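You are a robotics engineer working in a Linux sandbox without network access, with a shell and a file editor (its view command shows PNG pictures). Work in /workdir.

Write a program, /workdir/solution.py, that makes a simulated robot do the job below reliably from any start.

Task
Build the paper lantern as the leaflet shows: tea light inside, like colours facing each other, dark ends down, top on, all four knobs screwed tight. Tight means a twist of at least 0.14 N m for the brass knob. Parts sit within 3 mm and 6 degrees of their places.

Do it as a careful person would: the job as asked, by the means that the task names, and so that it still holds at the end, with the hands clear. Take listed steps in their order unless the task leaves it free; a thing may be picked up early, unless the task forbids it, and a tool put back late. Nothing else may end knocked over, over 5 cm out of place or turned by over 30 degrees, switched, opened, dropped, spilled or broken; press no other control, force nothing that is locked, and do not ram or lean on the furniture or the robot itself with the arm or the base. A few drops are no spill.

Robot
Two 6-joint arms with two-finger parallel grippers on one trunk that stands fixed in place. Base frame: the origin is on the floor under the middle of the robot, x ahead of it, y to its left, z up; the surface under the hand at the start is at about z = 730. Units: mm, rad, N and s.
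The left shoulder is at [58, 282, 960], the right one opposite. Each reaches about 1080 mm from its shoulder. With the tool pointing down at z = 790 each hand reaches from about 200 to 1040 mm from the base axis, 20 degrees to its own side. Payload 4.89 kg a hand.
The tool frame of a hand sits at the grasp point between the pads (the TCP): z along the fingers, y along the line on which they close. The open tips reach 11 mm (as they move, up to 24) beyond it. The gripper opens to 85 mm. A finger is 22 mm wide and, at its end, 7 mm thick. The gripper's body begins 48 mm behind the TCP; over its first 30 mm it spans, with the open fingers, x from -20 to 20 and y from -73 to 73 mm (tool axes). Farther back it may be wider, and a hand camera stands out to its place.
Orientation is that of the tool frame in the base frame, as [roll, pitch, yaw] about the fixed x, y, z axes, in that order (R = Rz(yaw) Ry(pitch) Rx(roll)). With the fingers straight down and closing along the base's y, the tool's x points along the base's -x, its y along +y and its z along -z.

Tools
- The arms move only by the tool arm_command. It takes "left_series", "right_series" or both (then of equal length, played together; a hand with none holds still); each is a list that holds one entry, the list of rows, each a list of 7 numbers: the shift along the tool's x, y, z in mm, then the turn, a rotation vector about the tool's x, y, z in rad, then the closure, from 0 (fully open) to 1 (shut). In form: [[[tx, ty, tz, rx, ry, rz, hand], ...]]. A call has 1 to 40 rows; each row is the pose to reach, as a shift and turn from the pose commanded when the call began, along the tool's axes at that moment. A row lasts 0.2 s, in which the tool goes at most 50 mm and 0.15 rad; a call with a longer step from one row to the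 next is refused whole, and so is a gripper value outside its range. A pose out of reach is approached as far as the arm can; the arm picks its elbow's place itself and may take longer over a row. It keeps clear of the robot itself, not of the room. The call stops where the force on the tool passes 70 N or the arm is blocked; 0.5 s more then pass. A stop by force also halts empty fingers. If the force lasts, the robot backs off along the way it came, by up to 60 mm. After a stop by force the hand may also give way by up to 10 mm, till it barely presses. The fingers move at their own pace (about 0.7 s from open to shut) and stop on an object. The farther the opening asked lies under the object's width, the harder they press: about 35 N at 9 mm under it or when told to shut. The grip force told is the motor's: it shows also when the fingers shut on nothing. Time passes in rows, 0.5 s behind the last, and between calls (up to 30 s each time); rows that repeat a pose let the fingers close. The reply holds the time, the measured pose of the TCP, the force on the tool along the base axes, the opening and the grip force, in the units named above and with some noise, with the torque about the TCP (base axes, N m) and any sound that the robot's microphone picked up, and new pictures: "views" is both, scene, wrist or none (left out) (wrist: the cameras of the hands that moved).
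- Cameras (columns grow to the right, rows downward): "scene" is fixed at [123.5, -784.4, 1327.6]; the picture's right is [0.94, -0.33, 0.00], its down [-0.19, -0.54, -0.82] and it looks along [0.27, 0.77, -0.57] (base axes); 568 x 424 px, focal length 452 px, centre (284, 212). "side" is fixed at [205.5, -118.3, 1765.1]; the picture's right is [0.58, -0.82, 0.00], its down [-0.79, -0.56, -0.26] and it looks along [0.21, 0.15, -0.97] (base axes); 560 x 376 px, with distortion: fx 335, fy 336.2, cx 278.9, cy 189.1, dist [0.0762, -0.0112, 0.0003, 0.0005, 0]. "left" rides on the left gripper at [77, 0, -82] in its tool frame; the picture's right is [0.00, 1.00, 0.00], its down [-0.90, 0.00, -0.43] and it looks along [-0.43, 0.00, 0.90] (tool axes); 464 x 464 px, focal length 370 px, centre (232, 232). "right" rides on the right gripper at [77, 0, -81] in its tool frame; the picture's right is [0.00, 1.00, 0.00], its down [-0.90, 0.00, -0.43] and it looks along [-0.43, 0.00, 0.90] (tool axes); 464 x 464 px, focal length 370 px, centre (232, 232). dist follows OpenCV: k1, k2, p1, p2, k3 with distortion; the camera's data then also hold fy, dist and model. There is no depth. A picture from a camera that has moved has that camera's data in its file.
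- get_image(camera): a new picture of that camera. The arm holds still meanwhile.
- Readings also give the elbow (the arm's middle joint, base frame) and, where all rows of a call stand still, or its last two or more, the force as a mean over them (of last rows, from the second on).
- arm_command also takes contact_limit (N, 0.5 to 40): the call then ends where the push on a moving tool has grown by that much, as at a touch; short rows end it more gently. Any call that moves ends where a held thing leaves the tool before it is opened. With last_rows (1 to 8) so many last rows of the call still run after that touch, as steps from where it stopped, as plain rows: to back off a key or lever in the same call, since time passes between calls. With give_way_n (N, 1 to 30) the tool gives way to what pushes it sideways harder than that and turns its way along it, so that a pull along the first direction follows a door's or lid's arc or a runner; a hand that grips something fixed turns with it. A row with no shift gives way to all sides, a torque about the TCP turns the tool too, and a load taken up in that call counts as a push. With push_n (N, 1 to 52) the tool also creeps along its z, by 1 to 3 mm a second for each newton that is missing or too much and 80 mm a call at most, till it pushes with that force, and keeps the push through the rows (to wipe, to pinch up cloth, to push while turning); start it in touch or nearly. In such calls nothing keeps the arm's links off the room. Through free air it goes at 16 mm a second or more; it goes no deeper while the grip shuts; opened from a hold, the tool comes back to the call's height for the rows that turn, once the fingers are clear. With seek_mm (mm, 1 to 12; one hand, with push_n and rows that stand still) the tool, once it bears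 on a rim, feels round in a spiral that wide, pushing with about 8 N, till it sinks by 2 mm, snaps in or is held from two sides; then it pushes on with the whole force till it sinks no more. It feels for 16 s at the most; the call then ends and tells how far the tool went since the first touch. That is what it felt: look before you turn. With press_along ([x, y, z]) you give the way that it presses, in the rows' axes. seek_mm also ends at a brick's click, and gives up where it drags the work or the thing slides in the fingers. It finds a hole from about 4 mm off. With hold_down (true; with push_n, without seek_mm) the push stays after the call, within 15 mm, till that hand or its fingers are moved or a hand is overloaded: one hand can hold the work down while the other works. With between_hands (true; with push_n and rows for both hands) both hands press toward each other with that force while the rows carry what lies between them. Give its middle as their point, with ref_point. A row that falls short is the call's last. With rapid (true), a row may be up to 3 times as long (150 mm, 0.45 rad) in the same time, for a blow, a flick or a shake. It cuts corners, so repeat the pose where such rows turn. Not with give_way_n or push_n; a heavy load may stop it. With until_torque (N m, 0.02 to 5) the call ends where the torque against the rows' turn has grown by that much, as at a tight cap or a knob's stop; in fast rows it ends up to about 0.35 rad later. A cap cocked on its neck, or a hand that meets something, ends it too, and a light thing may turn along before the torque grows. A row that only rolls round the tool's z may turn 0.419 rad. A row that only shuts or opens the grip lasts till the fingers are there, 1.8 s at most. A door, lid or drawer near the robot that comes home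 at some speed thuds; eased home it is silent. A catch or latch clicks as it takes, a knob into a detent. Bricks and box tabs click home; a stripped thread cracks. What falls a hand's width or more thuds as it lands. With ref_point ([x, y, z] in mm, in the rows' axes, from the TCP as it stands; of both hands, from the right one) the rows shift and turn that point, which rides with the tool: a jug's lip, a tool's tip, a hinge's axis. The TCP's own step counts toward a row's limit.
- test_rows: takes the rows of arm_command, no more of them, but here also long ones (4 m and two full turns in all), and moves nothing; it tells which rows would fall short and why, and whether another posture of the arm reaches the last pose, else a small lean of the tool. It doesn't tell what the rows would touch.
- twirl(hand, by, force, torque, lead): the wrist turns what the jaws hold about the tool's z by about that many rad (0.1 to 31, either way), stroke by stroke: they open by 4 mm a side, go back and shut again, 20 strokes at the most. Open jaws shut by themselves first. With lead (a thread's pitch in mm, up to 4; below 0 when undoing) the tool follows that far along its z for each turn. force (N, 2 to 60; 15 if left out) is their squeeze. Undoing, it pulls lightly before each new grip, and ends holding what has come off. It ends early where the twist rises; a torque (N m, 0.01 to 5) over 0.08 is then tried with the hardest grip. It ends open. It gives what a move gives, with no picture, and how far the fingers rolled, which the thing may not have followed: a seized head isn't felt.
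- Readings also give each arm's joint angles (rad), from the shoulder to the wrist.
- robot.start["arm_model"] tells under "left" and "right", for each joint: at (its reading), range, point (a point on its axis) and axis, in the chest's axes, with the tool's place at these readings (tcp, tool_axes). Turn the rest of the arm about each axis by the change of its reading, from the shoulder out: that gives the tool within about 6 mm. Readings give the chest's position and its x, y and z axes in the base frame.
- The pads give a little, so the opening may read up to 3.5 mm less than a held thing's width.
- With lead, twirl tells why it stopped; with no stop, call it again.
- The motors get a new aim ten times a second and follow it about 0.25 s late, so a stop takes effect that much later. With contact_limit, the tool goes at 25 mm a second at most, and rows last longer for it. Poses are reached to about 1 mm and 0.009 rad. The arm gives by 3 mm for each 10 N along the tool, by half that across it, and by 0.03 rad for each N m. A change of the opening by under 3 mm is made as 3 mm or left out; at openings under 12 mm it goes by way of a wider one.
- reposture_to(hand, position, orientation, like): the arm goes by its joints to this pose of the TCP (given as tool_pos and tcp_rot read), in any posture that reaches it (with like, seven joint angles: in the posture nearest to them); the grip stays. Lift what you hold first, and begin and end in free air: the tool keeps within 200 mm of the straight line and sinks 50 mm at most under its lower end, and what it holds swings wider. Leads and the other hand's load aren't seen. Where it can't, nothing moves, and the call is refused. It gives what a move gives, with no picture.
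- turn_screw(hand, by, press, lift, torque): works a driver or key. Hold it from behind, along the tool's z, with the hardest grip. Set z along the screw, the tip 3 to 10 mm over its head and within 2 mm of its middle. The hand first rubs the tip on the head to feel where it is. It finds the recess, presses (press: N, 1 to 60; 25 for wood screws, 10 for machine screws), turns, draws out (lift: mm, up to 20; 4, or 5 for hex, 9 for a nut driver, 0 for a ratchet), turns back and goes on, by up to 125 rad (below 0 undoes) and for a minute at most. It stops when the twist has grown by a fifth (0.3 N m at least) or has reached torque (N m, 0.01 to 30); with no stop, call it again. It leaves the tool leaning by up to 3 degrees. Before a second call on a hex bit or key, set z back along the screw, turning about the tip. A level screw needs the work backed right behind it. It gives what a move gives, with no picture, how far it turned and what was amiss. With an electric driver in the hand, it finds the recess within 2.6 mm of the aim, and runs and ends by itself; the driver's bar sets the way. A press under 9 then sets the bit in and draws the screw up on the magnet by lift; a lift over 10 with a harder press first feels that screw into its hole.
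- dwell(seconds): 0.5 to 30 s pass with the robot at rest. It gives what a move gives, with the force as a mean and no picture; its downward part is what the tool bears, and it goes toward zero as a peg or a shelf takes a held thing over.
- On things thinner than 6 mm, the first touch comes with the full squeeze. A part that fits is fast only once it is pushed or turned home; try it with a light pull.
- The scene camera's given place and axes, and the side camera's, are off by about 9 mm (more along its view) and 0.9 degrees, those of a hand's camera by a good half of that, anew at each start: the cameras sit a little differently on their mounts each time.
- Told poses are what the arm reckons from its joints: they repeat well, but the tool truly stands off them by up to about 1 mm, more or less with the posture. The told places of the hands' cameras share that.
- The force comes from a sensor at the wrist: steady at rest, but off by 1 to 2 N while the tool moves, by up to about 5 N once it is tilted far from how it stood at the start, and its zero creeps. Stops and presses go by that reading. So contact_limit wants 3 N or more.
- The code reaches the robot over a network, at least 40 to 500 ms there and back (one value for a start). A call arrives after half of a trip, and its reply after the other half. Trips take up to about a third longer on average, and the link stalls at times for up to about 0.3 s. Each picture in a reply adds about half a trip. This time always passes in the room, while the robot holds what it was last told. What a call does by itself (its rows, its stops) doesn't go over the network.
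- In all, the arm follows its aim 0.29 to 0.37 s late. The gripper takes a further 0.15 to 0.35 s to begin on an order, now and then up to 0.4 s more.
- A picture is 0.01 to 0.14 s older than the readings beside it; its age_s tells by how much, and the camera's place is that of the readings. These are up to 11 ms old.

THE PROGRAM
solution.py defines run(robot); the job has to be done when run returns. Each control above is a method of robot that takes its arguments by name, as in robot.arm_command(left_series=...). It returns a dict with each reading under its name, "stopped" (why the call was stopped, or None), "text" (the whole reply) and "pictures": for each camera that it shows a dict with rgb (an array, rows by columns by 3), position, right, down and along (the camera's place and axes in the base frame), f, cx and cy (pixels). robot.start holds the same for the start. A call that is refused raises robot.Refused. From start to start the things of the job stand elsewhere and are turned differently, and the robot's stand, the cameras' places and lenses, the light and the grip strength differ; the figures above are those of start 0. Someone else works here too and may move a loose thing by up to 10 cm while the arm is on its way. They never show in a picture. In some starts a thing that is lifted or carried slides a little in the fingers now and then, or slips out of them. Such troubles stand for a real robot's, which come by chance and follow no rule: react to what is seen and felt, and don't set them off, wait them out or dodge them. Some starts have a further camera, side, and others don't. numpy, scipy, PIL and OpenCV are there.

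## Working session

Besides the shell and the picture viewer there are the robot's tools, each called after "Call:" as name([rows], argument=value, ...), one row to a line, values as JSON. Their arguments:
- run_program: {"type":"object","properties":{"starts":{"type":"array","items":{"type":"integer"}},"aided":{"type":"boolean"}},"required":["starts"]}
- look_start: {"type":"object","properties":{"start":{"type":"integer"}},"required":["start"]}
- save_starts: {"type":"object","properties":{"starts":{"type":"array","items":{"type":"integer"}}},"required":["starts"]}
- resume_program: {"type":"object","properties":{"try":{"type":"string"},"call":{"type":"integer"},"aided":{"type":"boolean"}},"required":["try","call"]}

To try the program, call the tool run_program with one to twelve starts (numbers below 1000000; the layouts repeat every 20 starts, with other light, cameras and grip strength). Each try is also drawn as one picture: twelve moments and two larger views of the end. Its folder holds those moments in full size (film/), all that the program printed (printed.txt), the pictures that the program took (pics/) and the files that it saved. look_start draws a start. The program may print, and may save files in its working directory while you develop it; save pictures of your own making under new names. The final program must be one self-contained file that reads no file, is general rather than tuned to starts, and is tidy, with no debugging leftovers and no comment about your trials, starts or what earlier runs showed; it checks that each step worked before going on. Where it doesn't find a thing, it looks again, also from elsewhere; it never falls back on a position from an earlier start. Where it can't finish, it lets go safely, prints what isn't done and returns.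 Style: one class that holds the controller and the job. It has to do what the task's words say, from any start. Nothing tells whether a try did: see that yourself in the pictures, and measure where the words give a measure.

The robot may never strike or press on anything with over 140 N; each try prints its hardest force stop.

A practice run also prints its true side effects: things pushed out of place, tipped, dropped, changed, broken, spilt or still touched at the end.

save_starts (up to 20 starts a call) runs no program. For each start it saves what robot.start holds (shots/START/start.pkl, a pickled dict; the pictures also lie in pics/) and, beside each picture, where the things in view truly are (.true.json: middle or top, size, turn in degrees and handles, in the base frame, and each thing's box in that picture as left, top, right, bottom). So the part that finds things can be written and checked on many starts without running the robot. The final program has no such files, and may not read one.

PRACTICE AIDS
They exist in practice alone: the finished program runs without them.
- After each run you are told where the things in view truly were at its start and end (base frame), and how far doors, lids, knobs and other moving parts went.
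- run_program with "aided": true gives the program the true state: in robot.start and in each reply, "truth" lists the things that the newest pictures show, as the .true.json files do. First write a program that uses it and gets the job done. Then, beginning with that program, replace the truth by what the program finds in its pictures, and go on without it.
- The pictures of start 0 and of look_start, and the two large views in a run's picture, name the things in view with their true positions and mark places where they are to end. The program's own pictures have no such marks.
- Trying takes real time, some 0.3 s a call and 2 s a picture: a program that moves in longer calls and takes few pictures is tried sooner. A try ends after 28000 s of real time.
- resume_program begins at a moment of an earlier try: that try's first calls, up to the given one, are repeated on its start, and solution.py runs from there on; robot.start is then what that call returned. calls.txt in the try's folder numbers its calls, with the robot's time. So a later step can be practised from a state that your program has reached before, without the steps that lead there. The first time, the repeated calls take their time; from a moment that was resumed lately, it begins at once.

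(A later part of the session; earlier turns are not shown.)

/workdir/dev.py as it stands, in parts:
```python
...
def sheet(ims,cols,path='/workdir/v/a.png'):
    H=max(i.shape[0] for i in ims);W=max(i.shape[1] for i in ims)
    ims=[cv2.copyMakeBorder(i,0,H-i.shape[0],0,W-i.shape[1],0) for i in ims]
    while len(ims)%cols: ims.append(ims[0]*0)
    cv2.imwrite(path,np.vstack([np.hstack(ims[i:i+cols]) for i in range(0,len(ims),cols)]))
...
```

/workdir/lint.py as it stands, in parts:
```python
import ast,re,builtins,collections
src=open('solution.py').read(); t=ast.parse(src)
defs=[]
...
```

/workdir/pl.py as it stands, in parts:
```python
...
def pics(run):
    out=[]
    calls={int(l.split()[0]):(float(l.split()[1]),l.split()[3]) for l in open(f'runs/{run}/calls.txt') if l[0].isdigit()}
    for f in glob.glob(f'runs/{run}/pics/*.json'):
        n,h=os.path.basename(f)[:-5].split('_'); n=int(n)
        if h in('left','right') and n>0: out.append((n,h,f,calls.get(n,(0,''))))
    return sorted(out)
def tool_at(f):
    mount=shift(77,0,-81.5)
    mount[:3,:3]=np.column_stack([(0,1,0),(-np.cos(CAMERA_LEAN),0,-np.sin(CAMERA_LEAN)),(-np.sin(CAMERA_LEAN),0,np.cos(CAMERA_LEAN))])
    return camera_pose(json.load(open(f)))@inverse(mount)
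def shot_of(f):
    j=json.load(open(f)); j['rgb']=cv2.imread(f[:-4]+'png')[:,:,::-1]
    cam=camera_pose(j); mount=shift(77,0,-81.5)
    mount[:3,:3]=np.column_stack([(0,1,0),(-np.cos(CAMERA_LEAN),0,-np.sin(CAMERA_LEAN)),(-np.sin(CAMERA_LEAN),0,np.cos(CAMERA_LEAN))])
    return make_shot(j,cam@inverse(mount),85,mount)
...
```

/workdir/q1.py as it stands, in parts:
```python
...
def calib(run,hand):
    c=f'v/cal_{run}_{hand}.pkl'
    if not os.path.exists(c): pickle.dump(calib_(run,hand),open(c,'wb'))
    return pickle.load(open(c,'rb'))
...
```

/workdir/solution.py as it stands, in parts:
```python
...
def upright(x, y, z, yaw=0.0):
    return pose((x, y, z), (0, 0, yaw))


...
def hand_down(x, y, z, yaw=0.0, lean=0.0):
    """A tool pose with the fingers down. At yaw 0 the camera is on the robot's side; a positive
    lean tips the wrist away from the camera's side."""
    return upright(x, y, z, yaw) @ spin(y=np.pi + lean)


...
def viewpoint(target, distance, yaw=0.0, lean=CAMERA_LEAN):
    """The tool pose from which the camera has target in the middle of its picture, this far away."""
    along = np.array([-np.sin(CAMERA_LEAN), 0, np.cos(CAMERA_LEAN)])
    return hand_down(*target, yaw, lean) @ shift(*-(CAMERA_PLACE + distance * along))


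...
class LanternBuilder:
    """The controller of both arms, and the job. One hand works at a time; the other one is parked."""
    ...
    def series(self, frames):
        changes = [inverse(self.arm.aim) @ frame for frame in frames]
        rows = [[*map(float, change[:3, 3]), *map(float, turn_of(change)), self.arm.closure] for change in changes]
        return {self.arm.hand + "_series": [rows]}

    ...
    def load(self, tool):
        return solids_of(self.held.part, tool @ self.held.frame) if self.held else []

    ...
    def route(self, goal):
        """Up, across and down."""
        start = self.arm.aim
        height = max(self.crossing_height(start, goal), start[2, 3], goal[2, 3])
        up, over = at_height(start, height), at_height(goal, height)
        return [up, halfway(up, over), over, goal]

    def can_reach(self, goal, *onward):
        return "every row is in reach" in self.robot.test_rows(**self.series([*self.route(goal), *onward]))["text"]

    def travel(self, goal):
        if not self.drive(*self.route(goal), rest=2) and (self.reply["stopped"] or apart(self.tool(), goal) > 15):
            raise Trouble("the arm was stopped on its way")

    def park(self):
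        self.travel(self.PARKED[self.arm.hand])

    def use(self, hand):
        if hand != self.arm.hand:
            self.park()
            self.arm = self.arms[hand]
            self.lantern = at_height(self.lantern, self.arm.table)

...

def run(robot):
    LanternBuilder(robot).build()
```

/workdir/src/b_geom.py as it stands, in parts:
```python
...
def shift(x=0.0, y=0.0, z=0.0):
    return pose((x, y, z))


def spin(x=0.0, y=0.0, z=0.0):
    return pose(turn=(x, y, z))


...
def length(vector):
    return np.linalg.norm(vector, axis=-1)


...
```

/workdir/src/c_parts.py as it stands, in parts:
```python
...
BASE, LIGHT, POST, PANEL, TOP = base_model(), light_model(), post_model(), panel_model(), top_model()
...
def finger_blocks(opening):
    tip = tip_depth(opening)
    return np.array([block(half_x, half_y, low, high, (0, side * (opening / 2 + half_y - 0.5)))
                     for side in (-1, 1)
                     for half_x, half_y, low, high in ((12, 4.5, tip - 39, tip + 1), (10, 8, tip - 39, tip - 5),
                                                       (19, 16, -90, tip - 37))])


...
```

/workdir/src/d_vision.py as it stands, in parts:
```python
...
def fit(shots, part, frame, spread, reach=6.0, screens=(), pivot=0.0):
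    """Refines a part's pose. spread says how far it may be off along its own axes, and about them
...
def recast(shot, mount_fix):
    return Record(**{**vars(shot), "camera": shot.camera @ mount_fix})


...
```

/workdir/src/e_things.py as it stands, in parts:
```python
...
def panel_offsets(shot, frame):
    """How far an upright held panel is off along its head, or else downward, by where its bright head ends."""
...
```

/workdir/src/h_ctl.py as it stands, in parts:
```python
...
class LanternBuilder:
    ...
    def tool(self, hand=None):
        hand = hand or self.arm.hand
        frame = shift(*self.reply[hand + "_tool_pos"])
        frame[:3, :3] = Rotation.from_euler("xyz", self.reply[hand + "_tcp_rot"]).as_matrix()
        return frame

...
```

```bash
cd /workdir && cp solution.py final_v2.py && python - <<'EOF'
s=open('final_v2.py').read()
s=s[:s.index('def run(robot):')]+'''def run(robot):
    b = LanternBuilder(robot)
    b.use("left"); b.use("right")
    b.lantern = upright(366, 78, 730)
    def test(tag, goal, *onward):
        t = robot.test_rows(**b.series([*b.route(goal), *onward]))["text"]
        print(tag, t[:420].replace("\\n", " "))
    m = np.array((247, -222, 739.))
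    b.travel(viewpoint(m, 147, 0, 0)); print("joints", b.reply["right_joint angles"])
    for z in (757, 753):
        test(f"from straight {z}", hand_down(247, -222, 802), hand_down(247, -222, z))
    b.travel(viewpoint(m, 147, 2.1, 0)); print("joints", b.reply["right_joint angles"])
    b.travel(viewpoint(m, 147, 0.7, 0.8)); print("joints", b.reply["right_joint angles"])
    for z in (757, 753):
        for yaw in (0, 0.26, -1.57, 1.57):
            test(f"from leaned {z} {yaw}", hand_down(247, -222, 802, yaw), hand_down(247, -222, z, yaw))
    b.travel(hand_down(400, -250, 900))
    for yaw in (0, -1.57, 1.57):
        for y in range(-100, -460, -50):
            print(yaw, y, "".join("+" if b.can_reach(hand_down(x, y, 802, yaw), hand_down(x, y, 753, yaw)) else "." for x in range(230, 330, 10)))
    test("far", hand_down(278, -313, 802), hand_down(278, -313, 753))
    m = np.array((277, -313, 739.))
    b.travel(viewpoint(m, 312, 0)); b.travel(viewpoint(m, 147, -1.4, 0.3)); b.travel(viewpoint(m, 147, 0, 0.45))
    for yaw, lean in ((2.1, 0), (-2.1, 0), (2.1, -0.3), (-2.1, -0.3), (0.7, 0.45)):
        goal = viewpoint(m, 147, yaw, lean)
        test(f"view {yaw} {lean}", goal)
    b.park()
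'''
open('solution.py','w').write(s)
EOF
```

```text
(no output)
```

Call:
run_program(starts=[111], aided=true)

```text
start 111: the program crashed; ended at 46 s after 259 calls; force stops 0; side effects: none; picture: runs/049_start111/film.png
truly, at the start (base frame, mm): lantern base middle [366.0, 78.0, 802.0], turned -93.0 degrees; battery tea light middle [387.0, -180.0, 756.0], turned -90.0 degrees; grooved post middle [452.0, -105.0, 793.0], turned -90.0 degrees; grooved post middle [452.0, -155.0, 793.0], turned -90.0 degrees; grooved post middle [452.0, -205.0, 793.0], turned -90.0 degrees; grooved post middle [452.0, -255.0, 793.0], turned -90.0 degrees; orange paper panel middle [322.0, 274.0, 790.0], turned -88.0 degrees; pink paper panel middle [367.0, 276.0, 790.0], turned -88.0 degrees; orange paper panel middle [412.0, 278.0, 790.0], turned -88.0 degrees; pink paper panel middle [457.0, 280.0, 790.0], turned -88.0 degrees; lantern top middle [544.0, 105.0, 753.0], turned -84.0 degrees; brass knob middle [325.0, -105.0, 749.0], turned -90.0 degrees; brass knob middle [539.0, -254.0, 741.0], turned -56.0 degrees; brass knob middle [532.0, -182.0, 741.0], turned 153.0 degrees; brass knob middle [265.0, -236.0, 741.0], turned 34.0 degrees; lantern leaflet middle [767.0, 75.0, 863.0], turned -81.0 degrees
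truly, at the end (base frame, mm): lantern base middle [366.0, 78.0, 802.0], turned -93.0 degrees; battery tea light middle [387.0, -180.0, 756.0], turned -90.0 degrees; grooved post middle [452.0, -105.0, 793.0], turned -90.0 degrees; grooved post middle [452.0, -155.0, 793.0], turned -90.0 degrees; grooved post middle [452.0, -205.0, 793.0], turned -90.0 degrees; grooved post middle [452.0, -255.0, 793.0], turned -90.0 degrees; orange paper panel middle [322.0, 274.0, 790.0], turned -88.0 degrees; pink paper panel middle [367.0, 276.0, 790.0], turned -88.0 degrees; orange paper panel middle [412.0, 278.0, 790.0], turned -88.0 degrees; pink paper panel middle [457.0, 280.0, 790.0], turned -88.0 degrees; lantern top middle [544.0, 105.0, 753.0], turned -84.0 degrees; brass knob middle [325.0, -105.0, 749.0], turned -90.0 degrees; brass knob middle [539.0, -254.0, 741.0], turned -56.0 degrees; brass knob middle [532.0, -182.0, 741.0], turned 153.0 degrees; brass knob middle [265.0, -236.0, 741.0], turned 34.0 degrees; post holder middle [390.0, -180.0, 749.0], turned -90.0 degrees
arm would meet the robot's body; short by 16.0 mm and 0.0 rad; no clear posture reaches the last pose from here; it does with the tool turned by [-0.192, -0.192, 0.0] rad about the base axes)
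from leaned 753 0 right hand would fall short: row 5 (row 5: the arm would meet the robot's body; short by 20.0 mm and 0.0 rad; no clear posture reaches the last pose from here; it does with the tool turned by [-0.262, 0.0, 0.0] rad about the base axes)
from leaned 753 0.26 right hand would fall short: row 5 (row 5: the arm would meet the robot's body; short by 20.0 mm and 0.0 rad; no clear posture reaches the last pose from here; it does with the tool turned by [-0.244, -0.07, 0.0] rad about the base axes)
from leaned 753 -1.57 right hand would fall short: row 5 (row 5: the arm would meet the robot's body; short by 20.0 mm and 0.0 rad; no clear posture reaches the last pose from here; it does with the tool turned by [0.0, 0.262, 0.0] rad about the base axes)
from leaned 753 1.57 right hand would fall short: row 5 (row 5: the arm would meet the robot's body; short by 20.0 mm and 0.0 rad; no clear posture reaches the last pose from here; it does with the tool turned by [-0.262, 0.0, 0.0] rad about the base axes)
0 -100 ++++++++++
0 -150 ++++++++++
0 -200 ++++++++++
0 -250 .....+++++
0 -300 ........++
0 -350 ..........
0 -400 ..........
0 -450 ..........
-1.57 -100 .+++++++++
-1.57 -150 .+++++++++
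-1.57 -200 .+++++++++
-1.57 -250 .....+++++
-1.57 -300 ........++
-1.57 -350 ..........
-1.57 -400 ..........
-1.57 -450 ..........
1.57 -100 .+++++++++
1.57 -150 .+++++++++
1.57 -200 .+++++++++
1.57 -250 .....+++++
1.57 -300 ........++
1.57 -350 ..........
1.57 -400 ..........
1.57 -450 ..........
far right hand would fall short: row 4, 5 (row 4: the arm would meet the robot's body; short by 31.0 mm and 0.0 rad; another posture of the arm reaches the last pose)
Traceback (most recent call last):
  File "solution.py", line 2097, in run
    b.travel(viewpoint(m, 312, 0)); b.travel(viewpoint(m, 147, -1.4, 0.3)); b.travel(viewpoint(m, 147, 0, 0.45))
                                    ~~~~~~~~^^^^^^^^^^^^^^^^^^^^^^^^^^^^^^
  File "solution.py", line 1309, in travel
    raise Trouble("the arm was stopped on its way")
<run_path>.Trouble: the arm was stopped on its way
```

```bash
cd /workdir && cp final_v2.py solution.py && head -8 runs/049_start111/printed.txt | cut -c1-420; tail -8 runs/049_start111/calls.txt; python - <<'EOF'
import pickle,numpy as np
s=pickle.load(open('shots/0/start.pkl','rb'))
m=s['arm_model']['right']
for k,v in m.items(): print(k,np.round(v,2).tolist())
EOF
```

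```text
joints [0.283, -0.054, 0.0, 2.744, 2.69, 1.571, 0.283]
from straight 757 right hand would fall short: row 5 (row 5: the arm would meet the robot's body; short by 17.0 mm and 0.0 rad; no clear posture reaches the last pose from here; it does with the tool turned by [-0.262, 0.0, 0.0] rad about the base axes)
from straight 753 right hand would fall short: row 5 (row 5: the arm would meet the robot's body; short by 20.0 mm and 0.0 rad; no clear posture reaches the last pose from here; it does with the tool turned by [-0.262, 0.0, 0.0] rad about the base axes)
joints [0.353, -0.073, 0.0, 2.761, 2.688, 1.567, -1.747]
joints [0.487, 0.478, 0.0, 2.11, 1.801, 1.723, -0.148]
from leaned 757 0 right hand would fall short: row 5 (row 5: the arm would meet the robot's body; short by 16.0 mm and 0.0 rad; no clear posture reaches the last pose from here; it does with the tool turned by [-0.262, 0.0, 0.0] rad about the base axes)
from leaned 757 0.26 right hand would fall short: row 5 (row 5: the arm would meet the robot's body; short by 16.0 mm and 0.0 rad; no clear posture reaches the last pose from here; it does with the tool turned by [-0.244, -0.07, 0.0] rad about the base axes)
from leaned 757 -1.57 right hand would fall short: row 5 (row 5: the arm would meet the robot's body; short by 16.0 mm and 0.0 rad; no clear posture reaches the last pose from here; it does with the tool turned by [0.0, 0.262, 0.0] rad about the base axes)
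252 39.9 s test_rows
253 40.0 s test_rows
254 40.0 s test_rows
255 40.1 s test_rows
256 40.2 s test_rows
257 40.2 s test_rows
258 42.6 s arm_command
259 46.1 s arm_command
at [0.09, -0.07, 0.0, 1.8, 1.73, 1.57, 0.09]
range [[-2.97, 2.97], [-1.66, 1.95], [0.0, 0.0], [0.03, 2.86], [-1.15, 4.76], [-2.97, 2.97], [-3.05, 3.05]]
point [[60.0, -420.0, 0.0], [48.0, -282.5, 0.0], [48.0, -282.5, 0.0], [29.6, -415.6, 423.9], [415.1, -382.0, 360.9], [404.0, -255.5, 360.9], [503.5, -246.7, 260.7]]
axis [[0.0, 0.0, 1.0], [-0.09, 1.0, 0.0], [0.0, 0.0, 0.0], [-0.09, 1.0, 0.0], [0.09, -1.0, 0.0], [-1.0, -0.09, 0.0], [-0.0, 0.0, -1.0]]Traceback (most recent call last):
  File "<stdin>", line 4, in <module>
    return _wrapfunc(a, 'round', decimals=decimals, out=out)
    return _wrapit(obj, method, *args, **kwds)
    result = getattr(arr, method)(*args, **kwds)
numpy._core._exceptions._UFuncOutputCastingError: Cannot cast ufunc 'multiply' output from dtype('float64') to dtype('bool') with casting rule 'same_kind'
```

```bash
cd /workdir && OMP_NUM_THREADS=1 python q5.py 048_start110; python pl.py 048_start110 225 400 | cut -c1-100
```

```text
110 tea 0.89/0.8[0.89/0.7] | pos 0.94/0.4[0.95/0.5] | pos 0.96/0.0[0.97/0.2] | pos 0.94/0.4[0.94/0.5] | pos 0.96/-0.0[0.96/-0.1] | pan 1.00/0.9[1.00/1.0] | pan 1.00/1.1[1.00/1.1] | pan 1.00/0.9[1.00/1.0] | pan 0.49/-1.5[0.53/-2.3]!350 | pan 0.54/-1.5[0.60/-1.7] | top 0.09/-1.5[0.13/43.5]!356 | top 0.13/-0.3[0.21/25.5]!404 | top 0.81/0.5[0.81/0.5] | kno 0.73/-0.1[0.73/-0.1] | kno 0.76/-0.2[0.77/-0.1] | kno 0.68/0.2[0.70/0.4] | kno 0.73/0.4[0.76/0.6]
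233 r 485.5 [433. -56. 931.] z [ 0.    0.01 -1.  ] yaw -0.02 at [487. -56.] d 301
236 r 494.3 [432. -55. 931.] z [-0.  0. -1.] yaw 1.28 at [447.  -4.] d 301
241 l 510.0 [538. 180. 991.] z [-0.43  0.   -0.9 ] yaw -0.00 at [504. 180.] d 356
244 l 519.9 [505. 180. 878.] z [ 0. -0. -1.] yaw 1.28 at [513. 206.] d 243
252 l 531.7 [559.  -9. 992.] z [ 0.   -0.01 -1.  ] yaw -1.59 at [558. -92.] d 369
263 l 556.0 [530. -10. 933.] z [-0.  0. -1.] yaw -1.59 at [529. -63.] d 303
266 l 566.9 [532.  -9. 933.] z [ 0.  0. -1.] yaw -0.29 at [584. -24.] d 303
269 l 579.5 [583. 167. 991.] z [-0.43  0.   -0.9 ] yaw -0.00 at [548. 168.] d 357
272 l 584.3 [547. 168. 878.] z [ 0.    0.01 -1.  ] yaw 1.29 at [555. 195.] d 242
280 l 594.8 [482.  70. 992.] z [-0.  0. -1.] yaw -0.02 at [563.  70.] d 368
291 l 618.9 [483.  42. 933.] z [ 0.    0.01 -1.  ] yaw -0.02 at [537.  42.] d 304
294 l 628.9 [482.  43. 933.] z [ 0.    0.01 -1.  ] yaw 1.28 at [498.  96.] d 304
297 l 633.5 [452. 205. 991.] z [-0.43  0.   -0.9 ] yaw -0.00 at [418. 205.] d 357
301 l 641.4 [418. 206. 878.] z [ 0.  0. -1.] yaw 1.29 at [426. 232.] d 242
308 l 650.9 [405.  -6. 992.] z [ 0. -0. -1.] yaw -1.58 at [404. -88.] d 369
319 l 667.8 [431.  -7. 933.] z [ 0.  0. -1.] yaw -1.59 at [431. -60.] d 303
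322 l 671.4 [432.  -6. 933.] z [ 0.01  0.   -1.  ] yaw -0.29 at [485. -21.] d 303
325 l 686.0 [495. 193. 990.] z [-0.43 -0.   -0.9 ] yaw 0.00 at [461. 193.] d 356
328 l 690.9 [461. 193. 877.] z [ 0. -0. -1.] yaw 1.28 at [469. 218.] d 241
336 l 711.9 [478. -84. 992.] z [ 0.  0. -1.] yaw -0.02 at [561. -85.] d 368
350 l 751.5 [482. -56. 933.] z [-0. -0. -1.] yaw -0.02 at [536. -58.] d 304
353 l 754.1 [481. -55. 933.] z [ 0.01  0.   -1.  ] yaw 1.28 at [497.  -3.] d 303
356 l 758.6 [482. -57. 933.] z [ 0. -0. -1.] yaw -0.02 at [536. -58.] d 303
359 l 763.5 [481. -56. 933.] z [ 0.01  0.   -1.  ] yaw 1.29 at [497.  -4.] d 303
362 l 771.0 [ 417.   -2. 1012.] z [ 0. -0. -1.] yaw -0.70 at [487. -61.] d 390
365 l 776.9 [ 468. -142. 1012.] z [ 0.  0. -1.] yaw 1.40 at [484. -51.] d 391
369 l 788.8 [ 361. -160.  975.] z [ 0.23  0.2  -0.95] yaw 0.70 at [490. -50.] d 393
373 l 803.0 [581.  25. 995.] z [-0.55 -0.47 -0.7 ] yaw 0.70 at [481. -61.] d 390
376 l 807.7 [ 486.  -51. 1003.] z [-0.03 -0.03 -1.  ] yaw -0.02 at [564. -62.] d 378
389 l 831.2 [572. 323. 825.] z [ 0. -0. -1.] yaw 0.00 at [574. 323.] d 183
392 l 832.1 [478. -84. 991.] z [ 0.01  0.   -1.  ] yaw -0.02 at [561. -85.] d 368
```

```bash
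cd /workdir && cat pq.py; python pl.py 048_start114 380 770 | cut -c1-100
```

```text
from pl import *
run,a,b=sys.argv[1],int(sys.argv[2]),int(sys.argv[3]); ims=[]
skip=len(sys.argv)>4
prev=0
for n,h,f,c in pics(run):
    if a<=n<=b:
        t=tool_at(f); s=shot_of(f); d=length(on_plane(s,s.centre,741)-s.camera[:3,3])
        hunt=375<d<395
        if hunt and prev%4 and skip: prev+=1; continue
        prev=prev+1 if hunt else 0
        im=cv2.resize(s.rgb[:,:,::-1].astype(np.uint8),(260,260),interpolation=cv2.INTER_AREA)
        cv2.putText(im,f'{n}{h[0]} {t[0,3]:.0f},{t[1,3]:.0f},{t[2,3]:.0f} y{hand_yaw(t):.1f}',(2,12),0,0.45,(0,255,255)); ims.append(im)
print(len(ims)); sheet(ims[:30],6); 
if len(ims)>30: sheet(ims[30:60],6,'/workdir/v/b.png')
385 r 1002.6 [419. -98. 801.] z [ 0.23  0.19 -0.96] yaw 0.70 at [425. -93.] d 156
389 r 1011.6 [423. -96. 809.] z [ 0. -0. -1.] yaw -0.00 at [417. -96.] d 165
396 r 1014.6 [531. 155. 935.] z [-0.  0. -1.] yaw 0.35 at [582. 173.] d 305
410 r 1043.4 [516. 149. 943.] z [ 0.  0. -1.] yaw 0.34 at [571. 170.] d 314
413 r 1044.6 [513. 138. 942.] z [ 0. -0. -1.] yaw -0.95 at [547.  90.] d 313
416 r 1051.8 [ 686. -181.  946.] z [-0.43 -0.   -0.9 ] yaw -0.00 at [ 652. -182.] d 311
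419 r 1065.7 [ 664. -181.  792.] z [ 0. -0. -1.] yaw -0.00 at [ 651. -181.] d 147
422 r 1070.2 [ 646. -191.  792.] z [-0. -0. -1.] yaw -2.10 at [ 653. -179.] d 146
428 r 1080.6 [ 650. -184.  793.] z [ 0.23  0.19 -0.96] yaw 0.70 at [ 651. -183.] d 146
432 r 1082.4 [ 653. -181.  801.] z [-0. -0. -1.] yaw 0.00 at [ 643. -181.] d 157
442 r 1099.8 [ 567. -181. 1008.] z [ 0.  0. -1.] yaw 0.00 at [ 657. -180.] d 387
445 r 1105.6 [ 696. -106. 1008.] z [-0. -0. -1.] yaw -2.10 at [ 651. -184.] d 387
453 r 1117.1 [531. -78. 972.] z [ 0.22 -0.19 -0.96] yaw -0.70 at [ 657. -185.] d 389
456 r 1118.4 [ 530. -284.  972.] z [ 0.23  0.19 -0.95] yaw 0.70 at [ 658. -176.] d 390
460 r 1125.0 [ 605. -181.  928.] z [ 0. -0. -1.] yaw 0.00 at [ 657. -181.] d 298
463 r 1129.9 [ 677. -139.  927.] z [-0.   -0.01 -1.  ] yaw -2.10 at [ 651. -184.] d 297
471 r 1148.3 [ 577. -245.  905.] z [ 0.23  0.19 -0.95] yaw 0.71 at [ 657. -176.] d 299
474 r 1158.4 [ 577. -118.  906.] z [ 0.22 -0.19 -0.96] yaw -0.70 at [ 657. -185.] d 298
477 r 1167.9 [ 656. -266.  946.] z [-0.43  0.   -0.9 ] yaw -0.00 at [ 622. -265.] d 312
480 r 1332.2 [ 634. -245.  792.] z [ 0. -0. -1.] yaw -0.00 at [ 621. -246.] d 146
483 r 1349.0 [ 616. -257.  792.] z [-0. -0. -1.] yaw -2.10 at [ 623. -245.] d 147
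492 r 1362.6 [ 619. -243.  793.] z [ 0.23 -0.19 -0.96] yaw -0.70 at [ 620. -244.] d 146
496 r 1366.6 [ 591. -279.  790.] z [ 0.45  0.5  -0.74] yaw 0.84 at [ 610. -258.] d 151
501 r 1371.5 [ 456. -321.  945.] z [-0.43 -0.01 -0.9 ] yaw 0.01 at [ 422. -321.] d 311
504 r 1375.3 [ 435. -320.  792.] z [ 0. -0. -1.] yaw 0.00 at [ 421. -320.] d 147
507 r 1378.9 [ 415. -331.  792.] z [ 0. -0. -1.] yaw -2.10 at [ 422. -319.] d 147
516 r 1392.5 [ 418. -317.  793.] z [ 0.23 -0.19 -0.96] yaw -0.70 at [ 419. -318.] d 146
519 r 1398.5 [ 423. -320.  801.] z [ 0.  0. -1.] yaw 0.00 at [ 413. -320.] d 157
526 r 1401.6 [566.  60. 935.] z [ 0.  0. -1.] yaw 0.33 at [617.  78.] d 305
533 r 1418.2 [565.  61. 934.] z [ 0.   -0.01 -1.  ] yaw 0.33 at [617.  78.] d 305
546 r 1438.8 [551.  56. 943.] z [-0.  0. -1.] yaw 0.34 at [605.  76.] d 314
549 r 1440.0 [547.  44. 942.] z [ 0. -0. -1.] yaw -0.96 at [580.  -5.] d 314
552 r 1441.3 [ 581.   44. 1086.] z [-0.43  0.   -0.9 ] yaw -0.00 at [547.  45.] d 452
555 r 1447.9 [ 654.    0. 1086.] z [-0.43  0.   -0.9 ] yaw -0.00 at [619.   1.] d 452
558 r 1455.3 [ 454.   -0. 1085.] z [-0.43  0.   -0.9 ] yaw -0.00 at [419.   0.] d 451
564 r 1469.4 [ 472.  220. 1111.] z [ 0.01 -0.   -1.  ] yaw 0.00 at [615. 219.] d 501
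567 r 1479.9 [ 454.  220. 1085.] z [-0.43 -0.   -0.9 ] yaw 0.00 at [420. 219.] d 451
570 r 1483.8 [ 655. -220. 1086.] z [-0.43 -0.   -0.9 ] yaw 0.00 at [ 621. -221.] d 451
573 r 1489.8 [ 656. -246.  946.] z [-0.43 -0.   -0.9 ] yaw 0.00 at [ 622. -247.] d 312
576 r 1491.3 [ 634. -259.  792.] z [-0. -0. -1.] yaw 0.00 at [ 620. -259.] d 147
579 r 1492.5 [ 616. -270.  792.] z [-0.  0. -1.] yaw -2.10 at [ 622. -258.] d 147
589 r 1520.5 [ 619. -257.  793.] z [ 0.23 -0.19 -0.95] yaw -0.70 at [ 620. -258.] d 146
592 r 1522.0 [ 621. -213.  787.] z [ 0.01 -0.68 -0.73] yaw 1.57 at [ 622. -264.] d 166
597 r 1531.2 [ 656. -212. 1086.] z [-0.43 -0.   -0.9 ] yaw 0.00 at [ 620. -214.] d 452
600 r 1536.2 [ 656. -258.  945.] z [-0.43 -0.   -0.9 ] yaw 0.00 at [ 622. -259.] d 311
603 r 1542.2 [ 633. -241.  792.] z [ 0. -0. -1.] yaw 0.00 at [ 620. -241.] d 147
606 r 1556.4 [ 615. -251.  792.] z [ 0. -0. -1.] yaw -2.10 at [ 622. -239.] d 147
615 r 1573.9 [ 618. -238.  794.] z [ 0.23 -0.19 -0.95] yaw -0.70 at [ 619. -239.] d 146
618 r 1575.3 [ 621. -241.  800.] z [-0. -0. -1.] yaw 1.57 at [ 621. -251.] d 156
632 r 1611.4 [ 572. -156. 1009.] z [ 0. -0. -1.] yaw -0.00 at [ 662. -158.] d 387
635 r 1612.8 [ 703.  -82. 1008.] z [-0. -0. -1.] yaw -2.10 at [ 658. -160.] d 386
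643 r 1630.4 [537. -54. 972.] z [ 0.23 -0.2  -0.95] yaw -0.70 at [ 664. -163.] d 390
646 r 1635.9 [ 537. -259.  972.] z [ 0.23  0.19 -0.96] yaw 0.70 at [ 664. -153.] d 389
649 r 1649.0 [ 672. -158.  790.] z [-0. -0. -1.] yaw -0.00 at [ 657. -158.] d 144
652 r 1657.4 [ 653. -169.  790.] z [-0.  0. -1.] yaw -2.10 at [ 660. -156.] d 144
657 r 1664.2 [ 656. -156.  791.] z [ 0.22 -0.19 -0.96] yaw -0.70 at [ 656. -156.] d 144
660 r 1665.6 [ 657. -156.  800.] z [ 0.04 -0.03 -1.  ] yaw -0.48 at [ 651. -153.] d 156
674 r 1699.8 [ 542.  143. 1008.] z [ 0. -0. -1.] yaw 0.01 at [632. 143.] d 387
678 r 1701.5 [ 672.   67. 1009.] z [ 0.  0. -1.] yaw 2.10 at [628. 145.] d 387
685 r 1716.6 [506. 246. 972.] z [ 0.23 -0.2  -0.95] yaw -0.70 at [634. 137.] d 390
689 r 1726.2 [601. -15. 971.] z [ 0.05  0.29 -0.96] yaw 1.40 at [630. 149.] d 389
692 r 1735.3 [638. 134. 792.] z [-0. -0. -1.] yaw -0.70 at [627. 143.] d 147
695 r 1905.1 [622. 153. 792.] z [ 0. -0. -1.] yaw 2.10 at [629. 141.] d 147
700 r 1926.6 [623. 137. 832.] z [ 0. -0. -1.] yaw 0.70 at [628. 141.] d 191
703 r 1931.3 [607. 177. 791.] z [ 0.32 -0.54 -0.78] yaw 2.10 at [631. 137.] d 166
717 r 1949.0 [ 542.  174. 1009.] z [ 0. -0. -1.] yaw 0.00 at [632. 173.] d 387
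721 r 1954.5 [ 673.   98. 1009.] z [-0. -0. -1.] yaw 2.10 at [627. 175.] d 387
728 r 1965.6 [506. 276. 972.] z [ 0.22 -0.19 -0.96] yaw -0.70 at [633. 169.] d 389
731 r 1974.5 [506.  71. 972.] z [ 0.23  0.19 -0.95] yaw 0.70 at [634. 178.] d 389
734 r 1979.1 [641. 173. 792.] z [ 0.  0. -1.] yaw 0.00 at [627. 173.] d 146
737 r 1988.9 [622. 162. 792.] z [ 0.  0. -1.] yaw -2.10 at [629. 174.] d 146
744 r 2179.2 [625. 175. 793.] z [ 0.23 -0.19 -0.95] yaw -0.70 at [627. 174.] d 146
747 r 2184.0 [628. 173. 801.] z [ 0. -0. -1.] yaw -0.26 at [619. 175.] d 156
754 r 2196.0 [437. 121. 935.] z [-0.01  0.   -1.  ] yaw 0.33 at [487. 139.] d 305
768 r 0 [424. 116. 943.] z [ 0.  0. -1.] yaw 0.34 at [480. 136.] d 314
```

```bash
cd /workdir && python - <<'EOF'
from pl import *
P={p[0]:p for p in pics('048_start110')}
ims=[]
for n in (336,350,353,376,389,404):
    im=cv2.imread(P[n][2][:-4]+'png'); cv2.putText(im,str(n),(2,14),0,0.5,(0,255,255)); ims.append(im)
sheet(ims,3)
EOF
sed -n 334,408p runs/048_start110/calls.txt | awk '{printf "%s:%s:%s ", $1,$2,substr($4,1,4)}'
```

```text
334:704.5:arm_ 335:709.9:arm_ 336:711.9:arm_ 337:713.8:arm_ 338:715.9:arm_ 339:716.2:get_ 340:718.9:arm_ 341:723.0:arm_ 342:723.3:get_ 343:725.3:arm_ 344:727.5:arm_ 345:734.2:arm_ 346:736.6:arm_ 347:741.3:arm_ 348:747.2:arm_ 349:749.1:arm_ 350:751.5:arm_ 351:751.7:test 352:753.9:arm_ 353:754.1:get_ 354:754.6:test 355:758.3:arm_ 356:758.6:get_ 357:759.5:test 358:763.2:arm_ 359:763.5:get_ 360:765.4:test 361:770.7:arm_ 362:771.0:get_ 363:772.5:arm_ 364:775.6:arm_ 365:776.9:arm_ 366:779.0:arm_ 367:781.5:arm_ 368:788.5:arm_ 369:788.8:get_ 370:790.7:arm_ 371:797.7:arm_ 372:801.0:arm_ 373:803.0:arm_ 374:805.3:arm_ 375:805.6:test 376:807.7:arm_ 377:808.0:get_ 378:808.4:test 379:812.1:arm_ 380:812.4:get_ 381:817.9:arm_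 382:818.2:test 383:821.5:arm_ 384:821.8:get_ 385:822.4:test 386:825.5:arm_ 387:825.8:get_ 388:826.2:test 389:831.2:arm_ 390:831.5:get_ 391:831.9:test 392:832.1:test 393:832.4:test 394:832.7:test 395:833.0:test 396:833.2:test 397:833.5:test 398:838.1:arm_ 399:838.4:get_ 400:839.7:test 401:843.1:arm_ 402:843.4:get_ 403:844.8:arm_ 404:848.0:arm_ 405:849.1:arm_ 406:851.1:arm_ 407:853.6:arm_ 408:857.6:arm_ 
```

View /workdir/v/a.png

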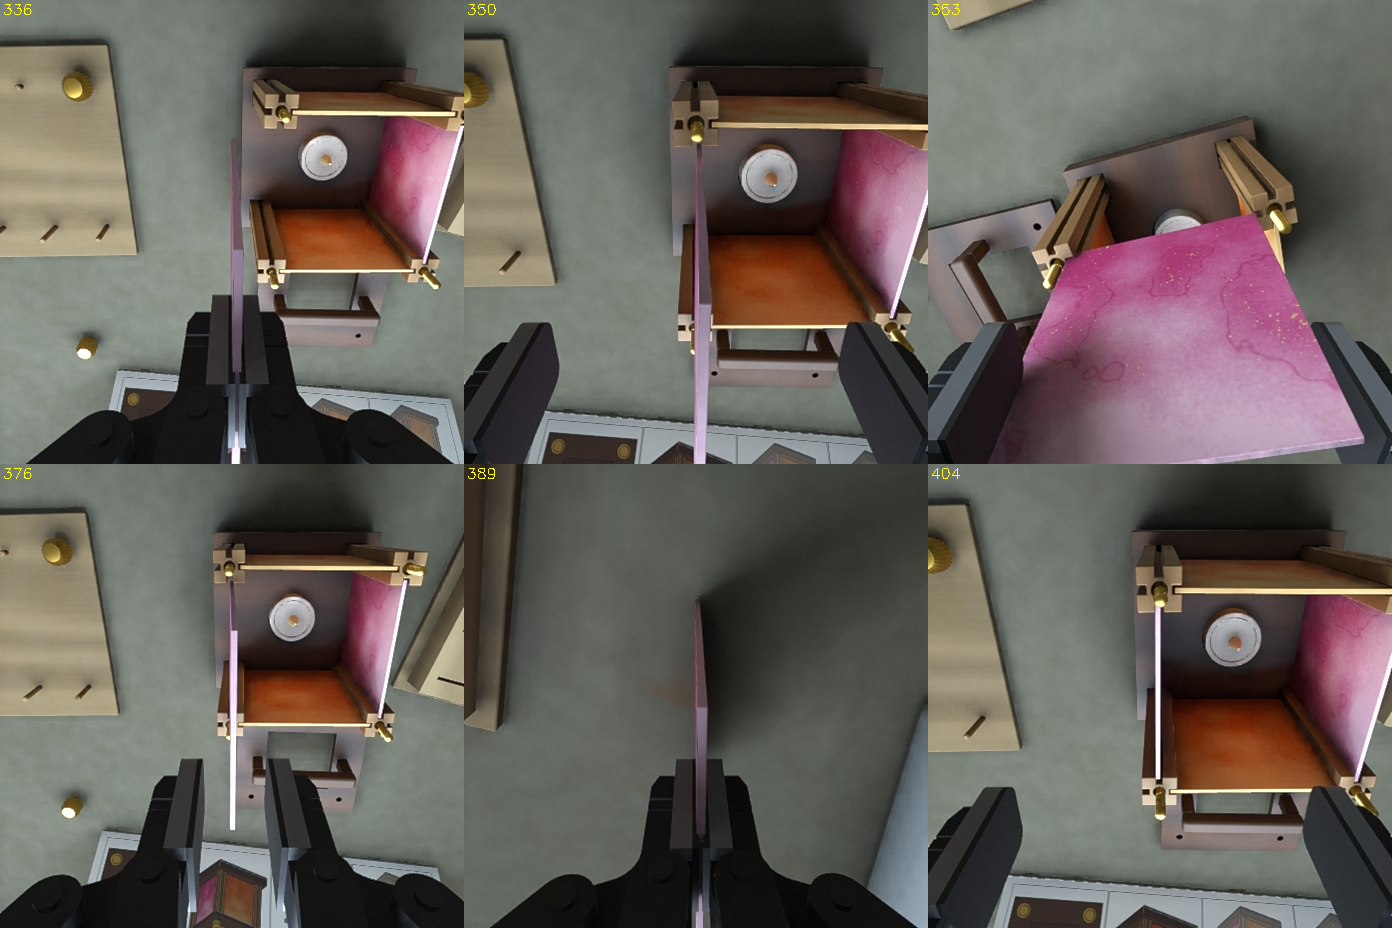

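```bash
cd /workdir && python - <<'EOF'
from pl import *
run='048_start110'
L=[l.split() for l in open(f'runs/{run}/calls.txt') if l[0].isdigit()]
gets=[int(l[0]) for l in L if l[3]=='get_image']
P=pics(run); print(len(gets),len(P))
m={p[0]:g for p,g in zip(P,gets)}
for a,b in ((308,319),(336,350),(392,404)):
    print(a,m[a],b,m[b],[(l[3][:4],round(float(l[1])-float(k[1]),1)) for k,l in zip(L[m[a]-1:m[b]],L[m[a]:m[b]])])
EOF
```

```text
119 119
308 263 319 273 [('arm_', 2.0), ('arm_', 6.8), ('arm_', 2.1), ('arm_', 4.8), ('arm_', 5.9), ('arm_', 1.9), ('arm_', 2.4), ('test', 0.3), ('arm_', 2.1), ('get_', 0.3)]
336 289 350 302 [('arm_', 2.1), ('arm_', 2.1), ('arm_', 6.9), ('arm_', 1.9), ('arm_', 1.2), ('arm_', 1.3), ('arm_', 1.6), ('arm_', 1.7), ('arm_', 1.9), ('arm_', 2.4), ('test', 0.2), ('arm_', 3.4), ('get_', 0.3)]
392 342 404 353 [('arm_', 2.0), ('arm_', 2.2), ('arm_', 6.7), ('arm_', 2.4), ('arm_', 4.7), ('arm_', 5.9), ('arm_', 1.9), ('arm_', 2.4), ('test', 0.2), ('arm_', 2.2), ('get_', 0.2)]
```

```bash
cd /workdir && cat > q8.py <<'EOF'
from q1 import *
for run in sys.argv[1:]:
    fix,base,sup=calib(run,'left'); T=base[2,3]; out=[]
    for n,h,file,c in pics(run):
        t=tool_at(file)
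        if h=='left' and n>200 and 985<t[2,3]<1000 and t[2,2]<-0.999 and length((t-base)[:2,3])<90:
            s=recast(shot_of(file),fix); s.screens=[(s.tool,finger_blocks(2.3))]
            frame=s.tool@shift(z=PANEL.grip)@spin(y=np.pi)
            frame = fit([s], PANEL, frame, [0, 0.3, 0, 0.002, 0, 0.002], 2.5, pivot=PANEL.waist).frame
            a,b=panel_offsets(s,frame); out.append(f'{n}: {a:.1f}/{b:.1f}')
    print(run[-3:],' | '.join(out))
EOF
export OMP_NUM_THREADS=1; (python q8.py 048_start11{0,1,2,3,4,5} > v/o1.txt & python q8.py 048_start11{6,7,8,9} 048_start12{5,8} > v/o2.txt; wait); cat v/o1.txt v/o2.txt;  python q8.py 047_start10{0..9}
```

```text
110 252: -0.4/0.8 | 280: -0.2/0.4 | 308: 0.4/-0.8 | 336: 1.1/-2.0 | 392: -0.3/0.6
111 234: -0.9/2.2 | 263: -0.1/0.2 | 291: -0.8/2.0 | 319: -0.5/1.2
112 235: 0.5/-1.2 | 265: 0.4/-1.0 | 293: 0.1/-0.2 | 322: 0.5/-1.2
113 304: -3.9/10.9 | 332: 0.5/-1.2 | 360: 0.3/-0.7 | 387: -0.9/2.2
114 240: 1.1/-2.3 | 269: 0.3/-0.6 | 298: 0.3/-0.6 | 326: -1.0/2.2
115 238: -2.9/8.6 | 266: -1.2/3.3 | 294: -1.0/2.7 | 322: -1.7/4.8
116 244: 0.7/-1.4 | 272: 0.6/-1.2 | 300: 0.6/-1.2 | 328: 0.3/-0.6
117 236: 0.1/-0.2 | 265: 0.2/-0.4 | 294: 0.0/-0.0 | 322: 0.3/-0.6
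118 233: -0.6/1.5 | 262: 0.6/-1.4 | 290: -0.3/0.7 | 318: -0.1/0.2
119 238: 0.0/-0.0 | 267: -1.3/2.7 | 295: -0.8/1.7 | 323: -0.6/1.2
125 243: -1.2/3.3 | 271: -3.0/8.9 | 299: -0.4/1.1 | 329: -0.8/2.2
128 232: 1.7/-4.5 | 261: 1.4/-3.8 | 289: 1.6/-4.3 | 317: 1.8/-4.8
100 246: -0.6/1.7 | 277: 0.0/-0.0 | 306: -0.2/0.6 | 334: 0.5/-1.3
101 239: -0.7/1.5 | 269: 0.1/-0.2 | 298: 0.1/-0.2 | 327: -0.6/1.3
102 238: -0.1/0.2 | 267: 0.6/-1.3 | 295: -0.3/0.7 | 324: 0.2/-0.4
103 241: -0.4/0.9 | 269: -0.2/0.4 | 304: -0.3/0.7 | 376: -0.1/0.2
104 238: 0.2/-0.5 | 267: -0.4/1.0 | 295: 0.0/-0.0 | 335: 0.0/-0.0
105 238: 0.3/-0.7 | 266: 0.0/-0.0 | 294: -0.4/0.9 | 322: 0.0/-0.0
106 238: 0.0/-0.0 | 268: 0.5/-1.0 | 300: -1.4/2.9 | 328: 0.0/-0.0
107 240: 0.3/-0.7 | 268: 0.0/-0.0 | 296: -0.1/0.2 | 325: -0.3/0.7
108 270: 0.4/-1.0 | 434: -2.6/7.3 | 440: -2.5/7.0 | 473: -2.6/7.3 | 506: -2.5/7.0 | 856: 0.3/-0.8
109 234: -0.8/1.8 | 262: -0.2/0.4 | 290: -0.3/0.7 | 318: 0.3/-0.6
```

```bash
cd /workdir && python pq.py 048_start114 432 660
```

```text
48
```

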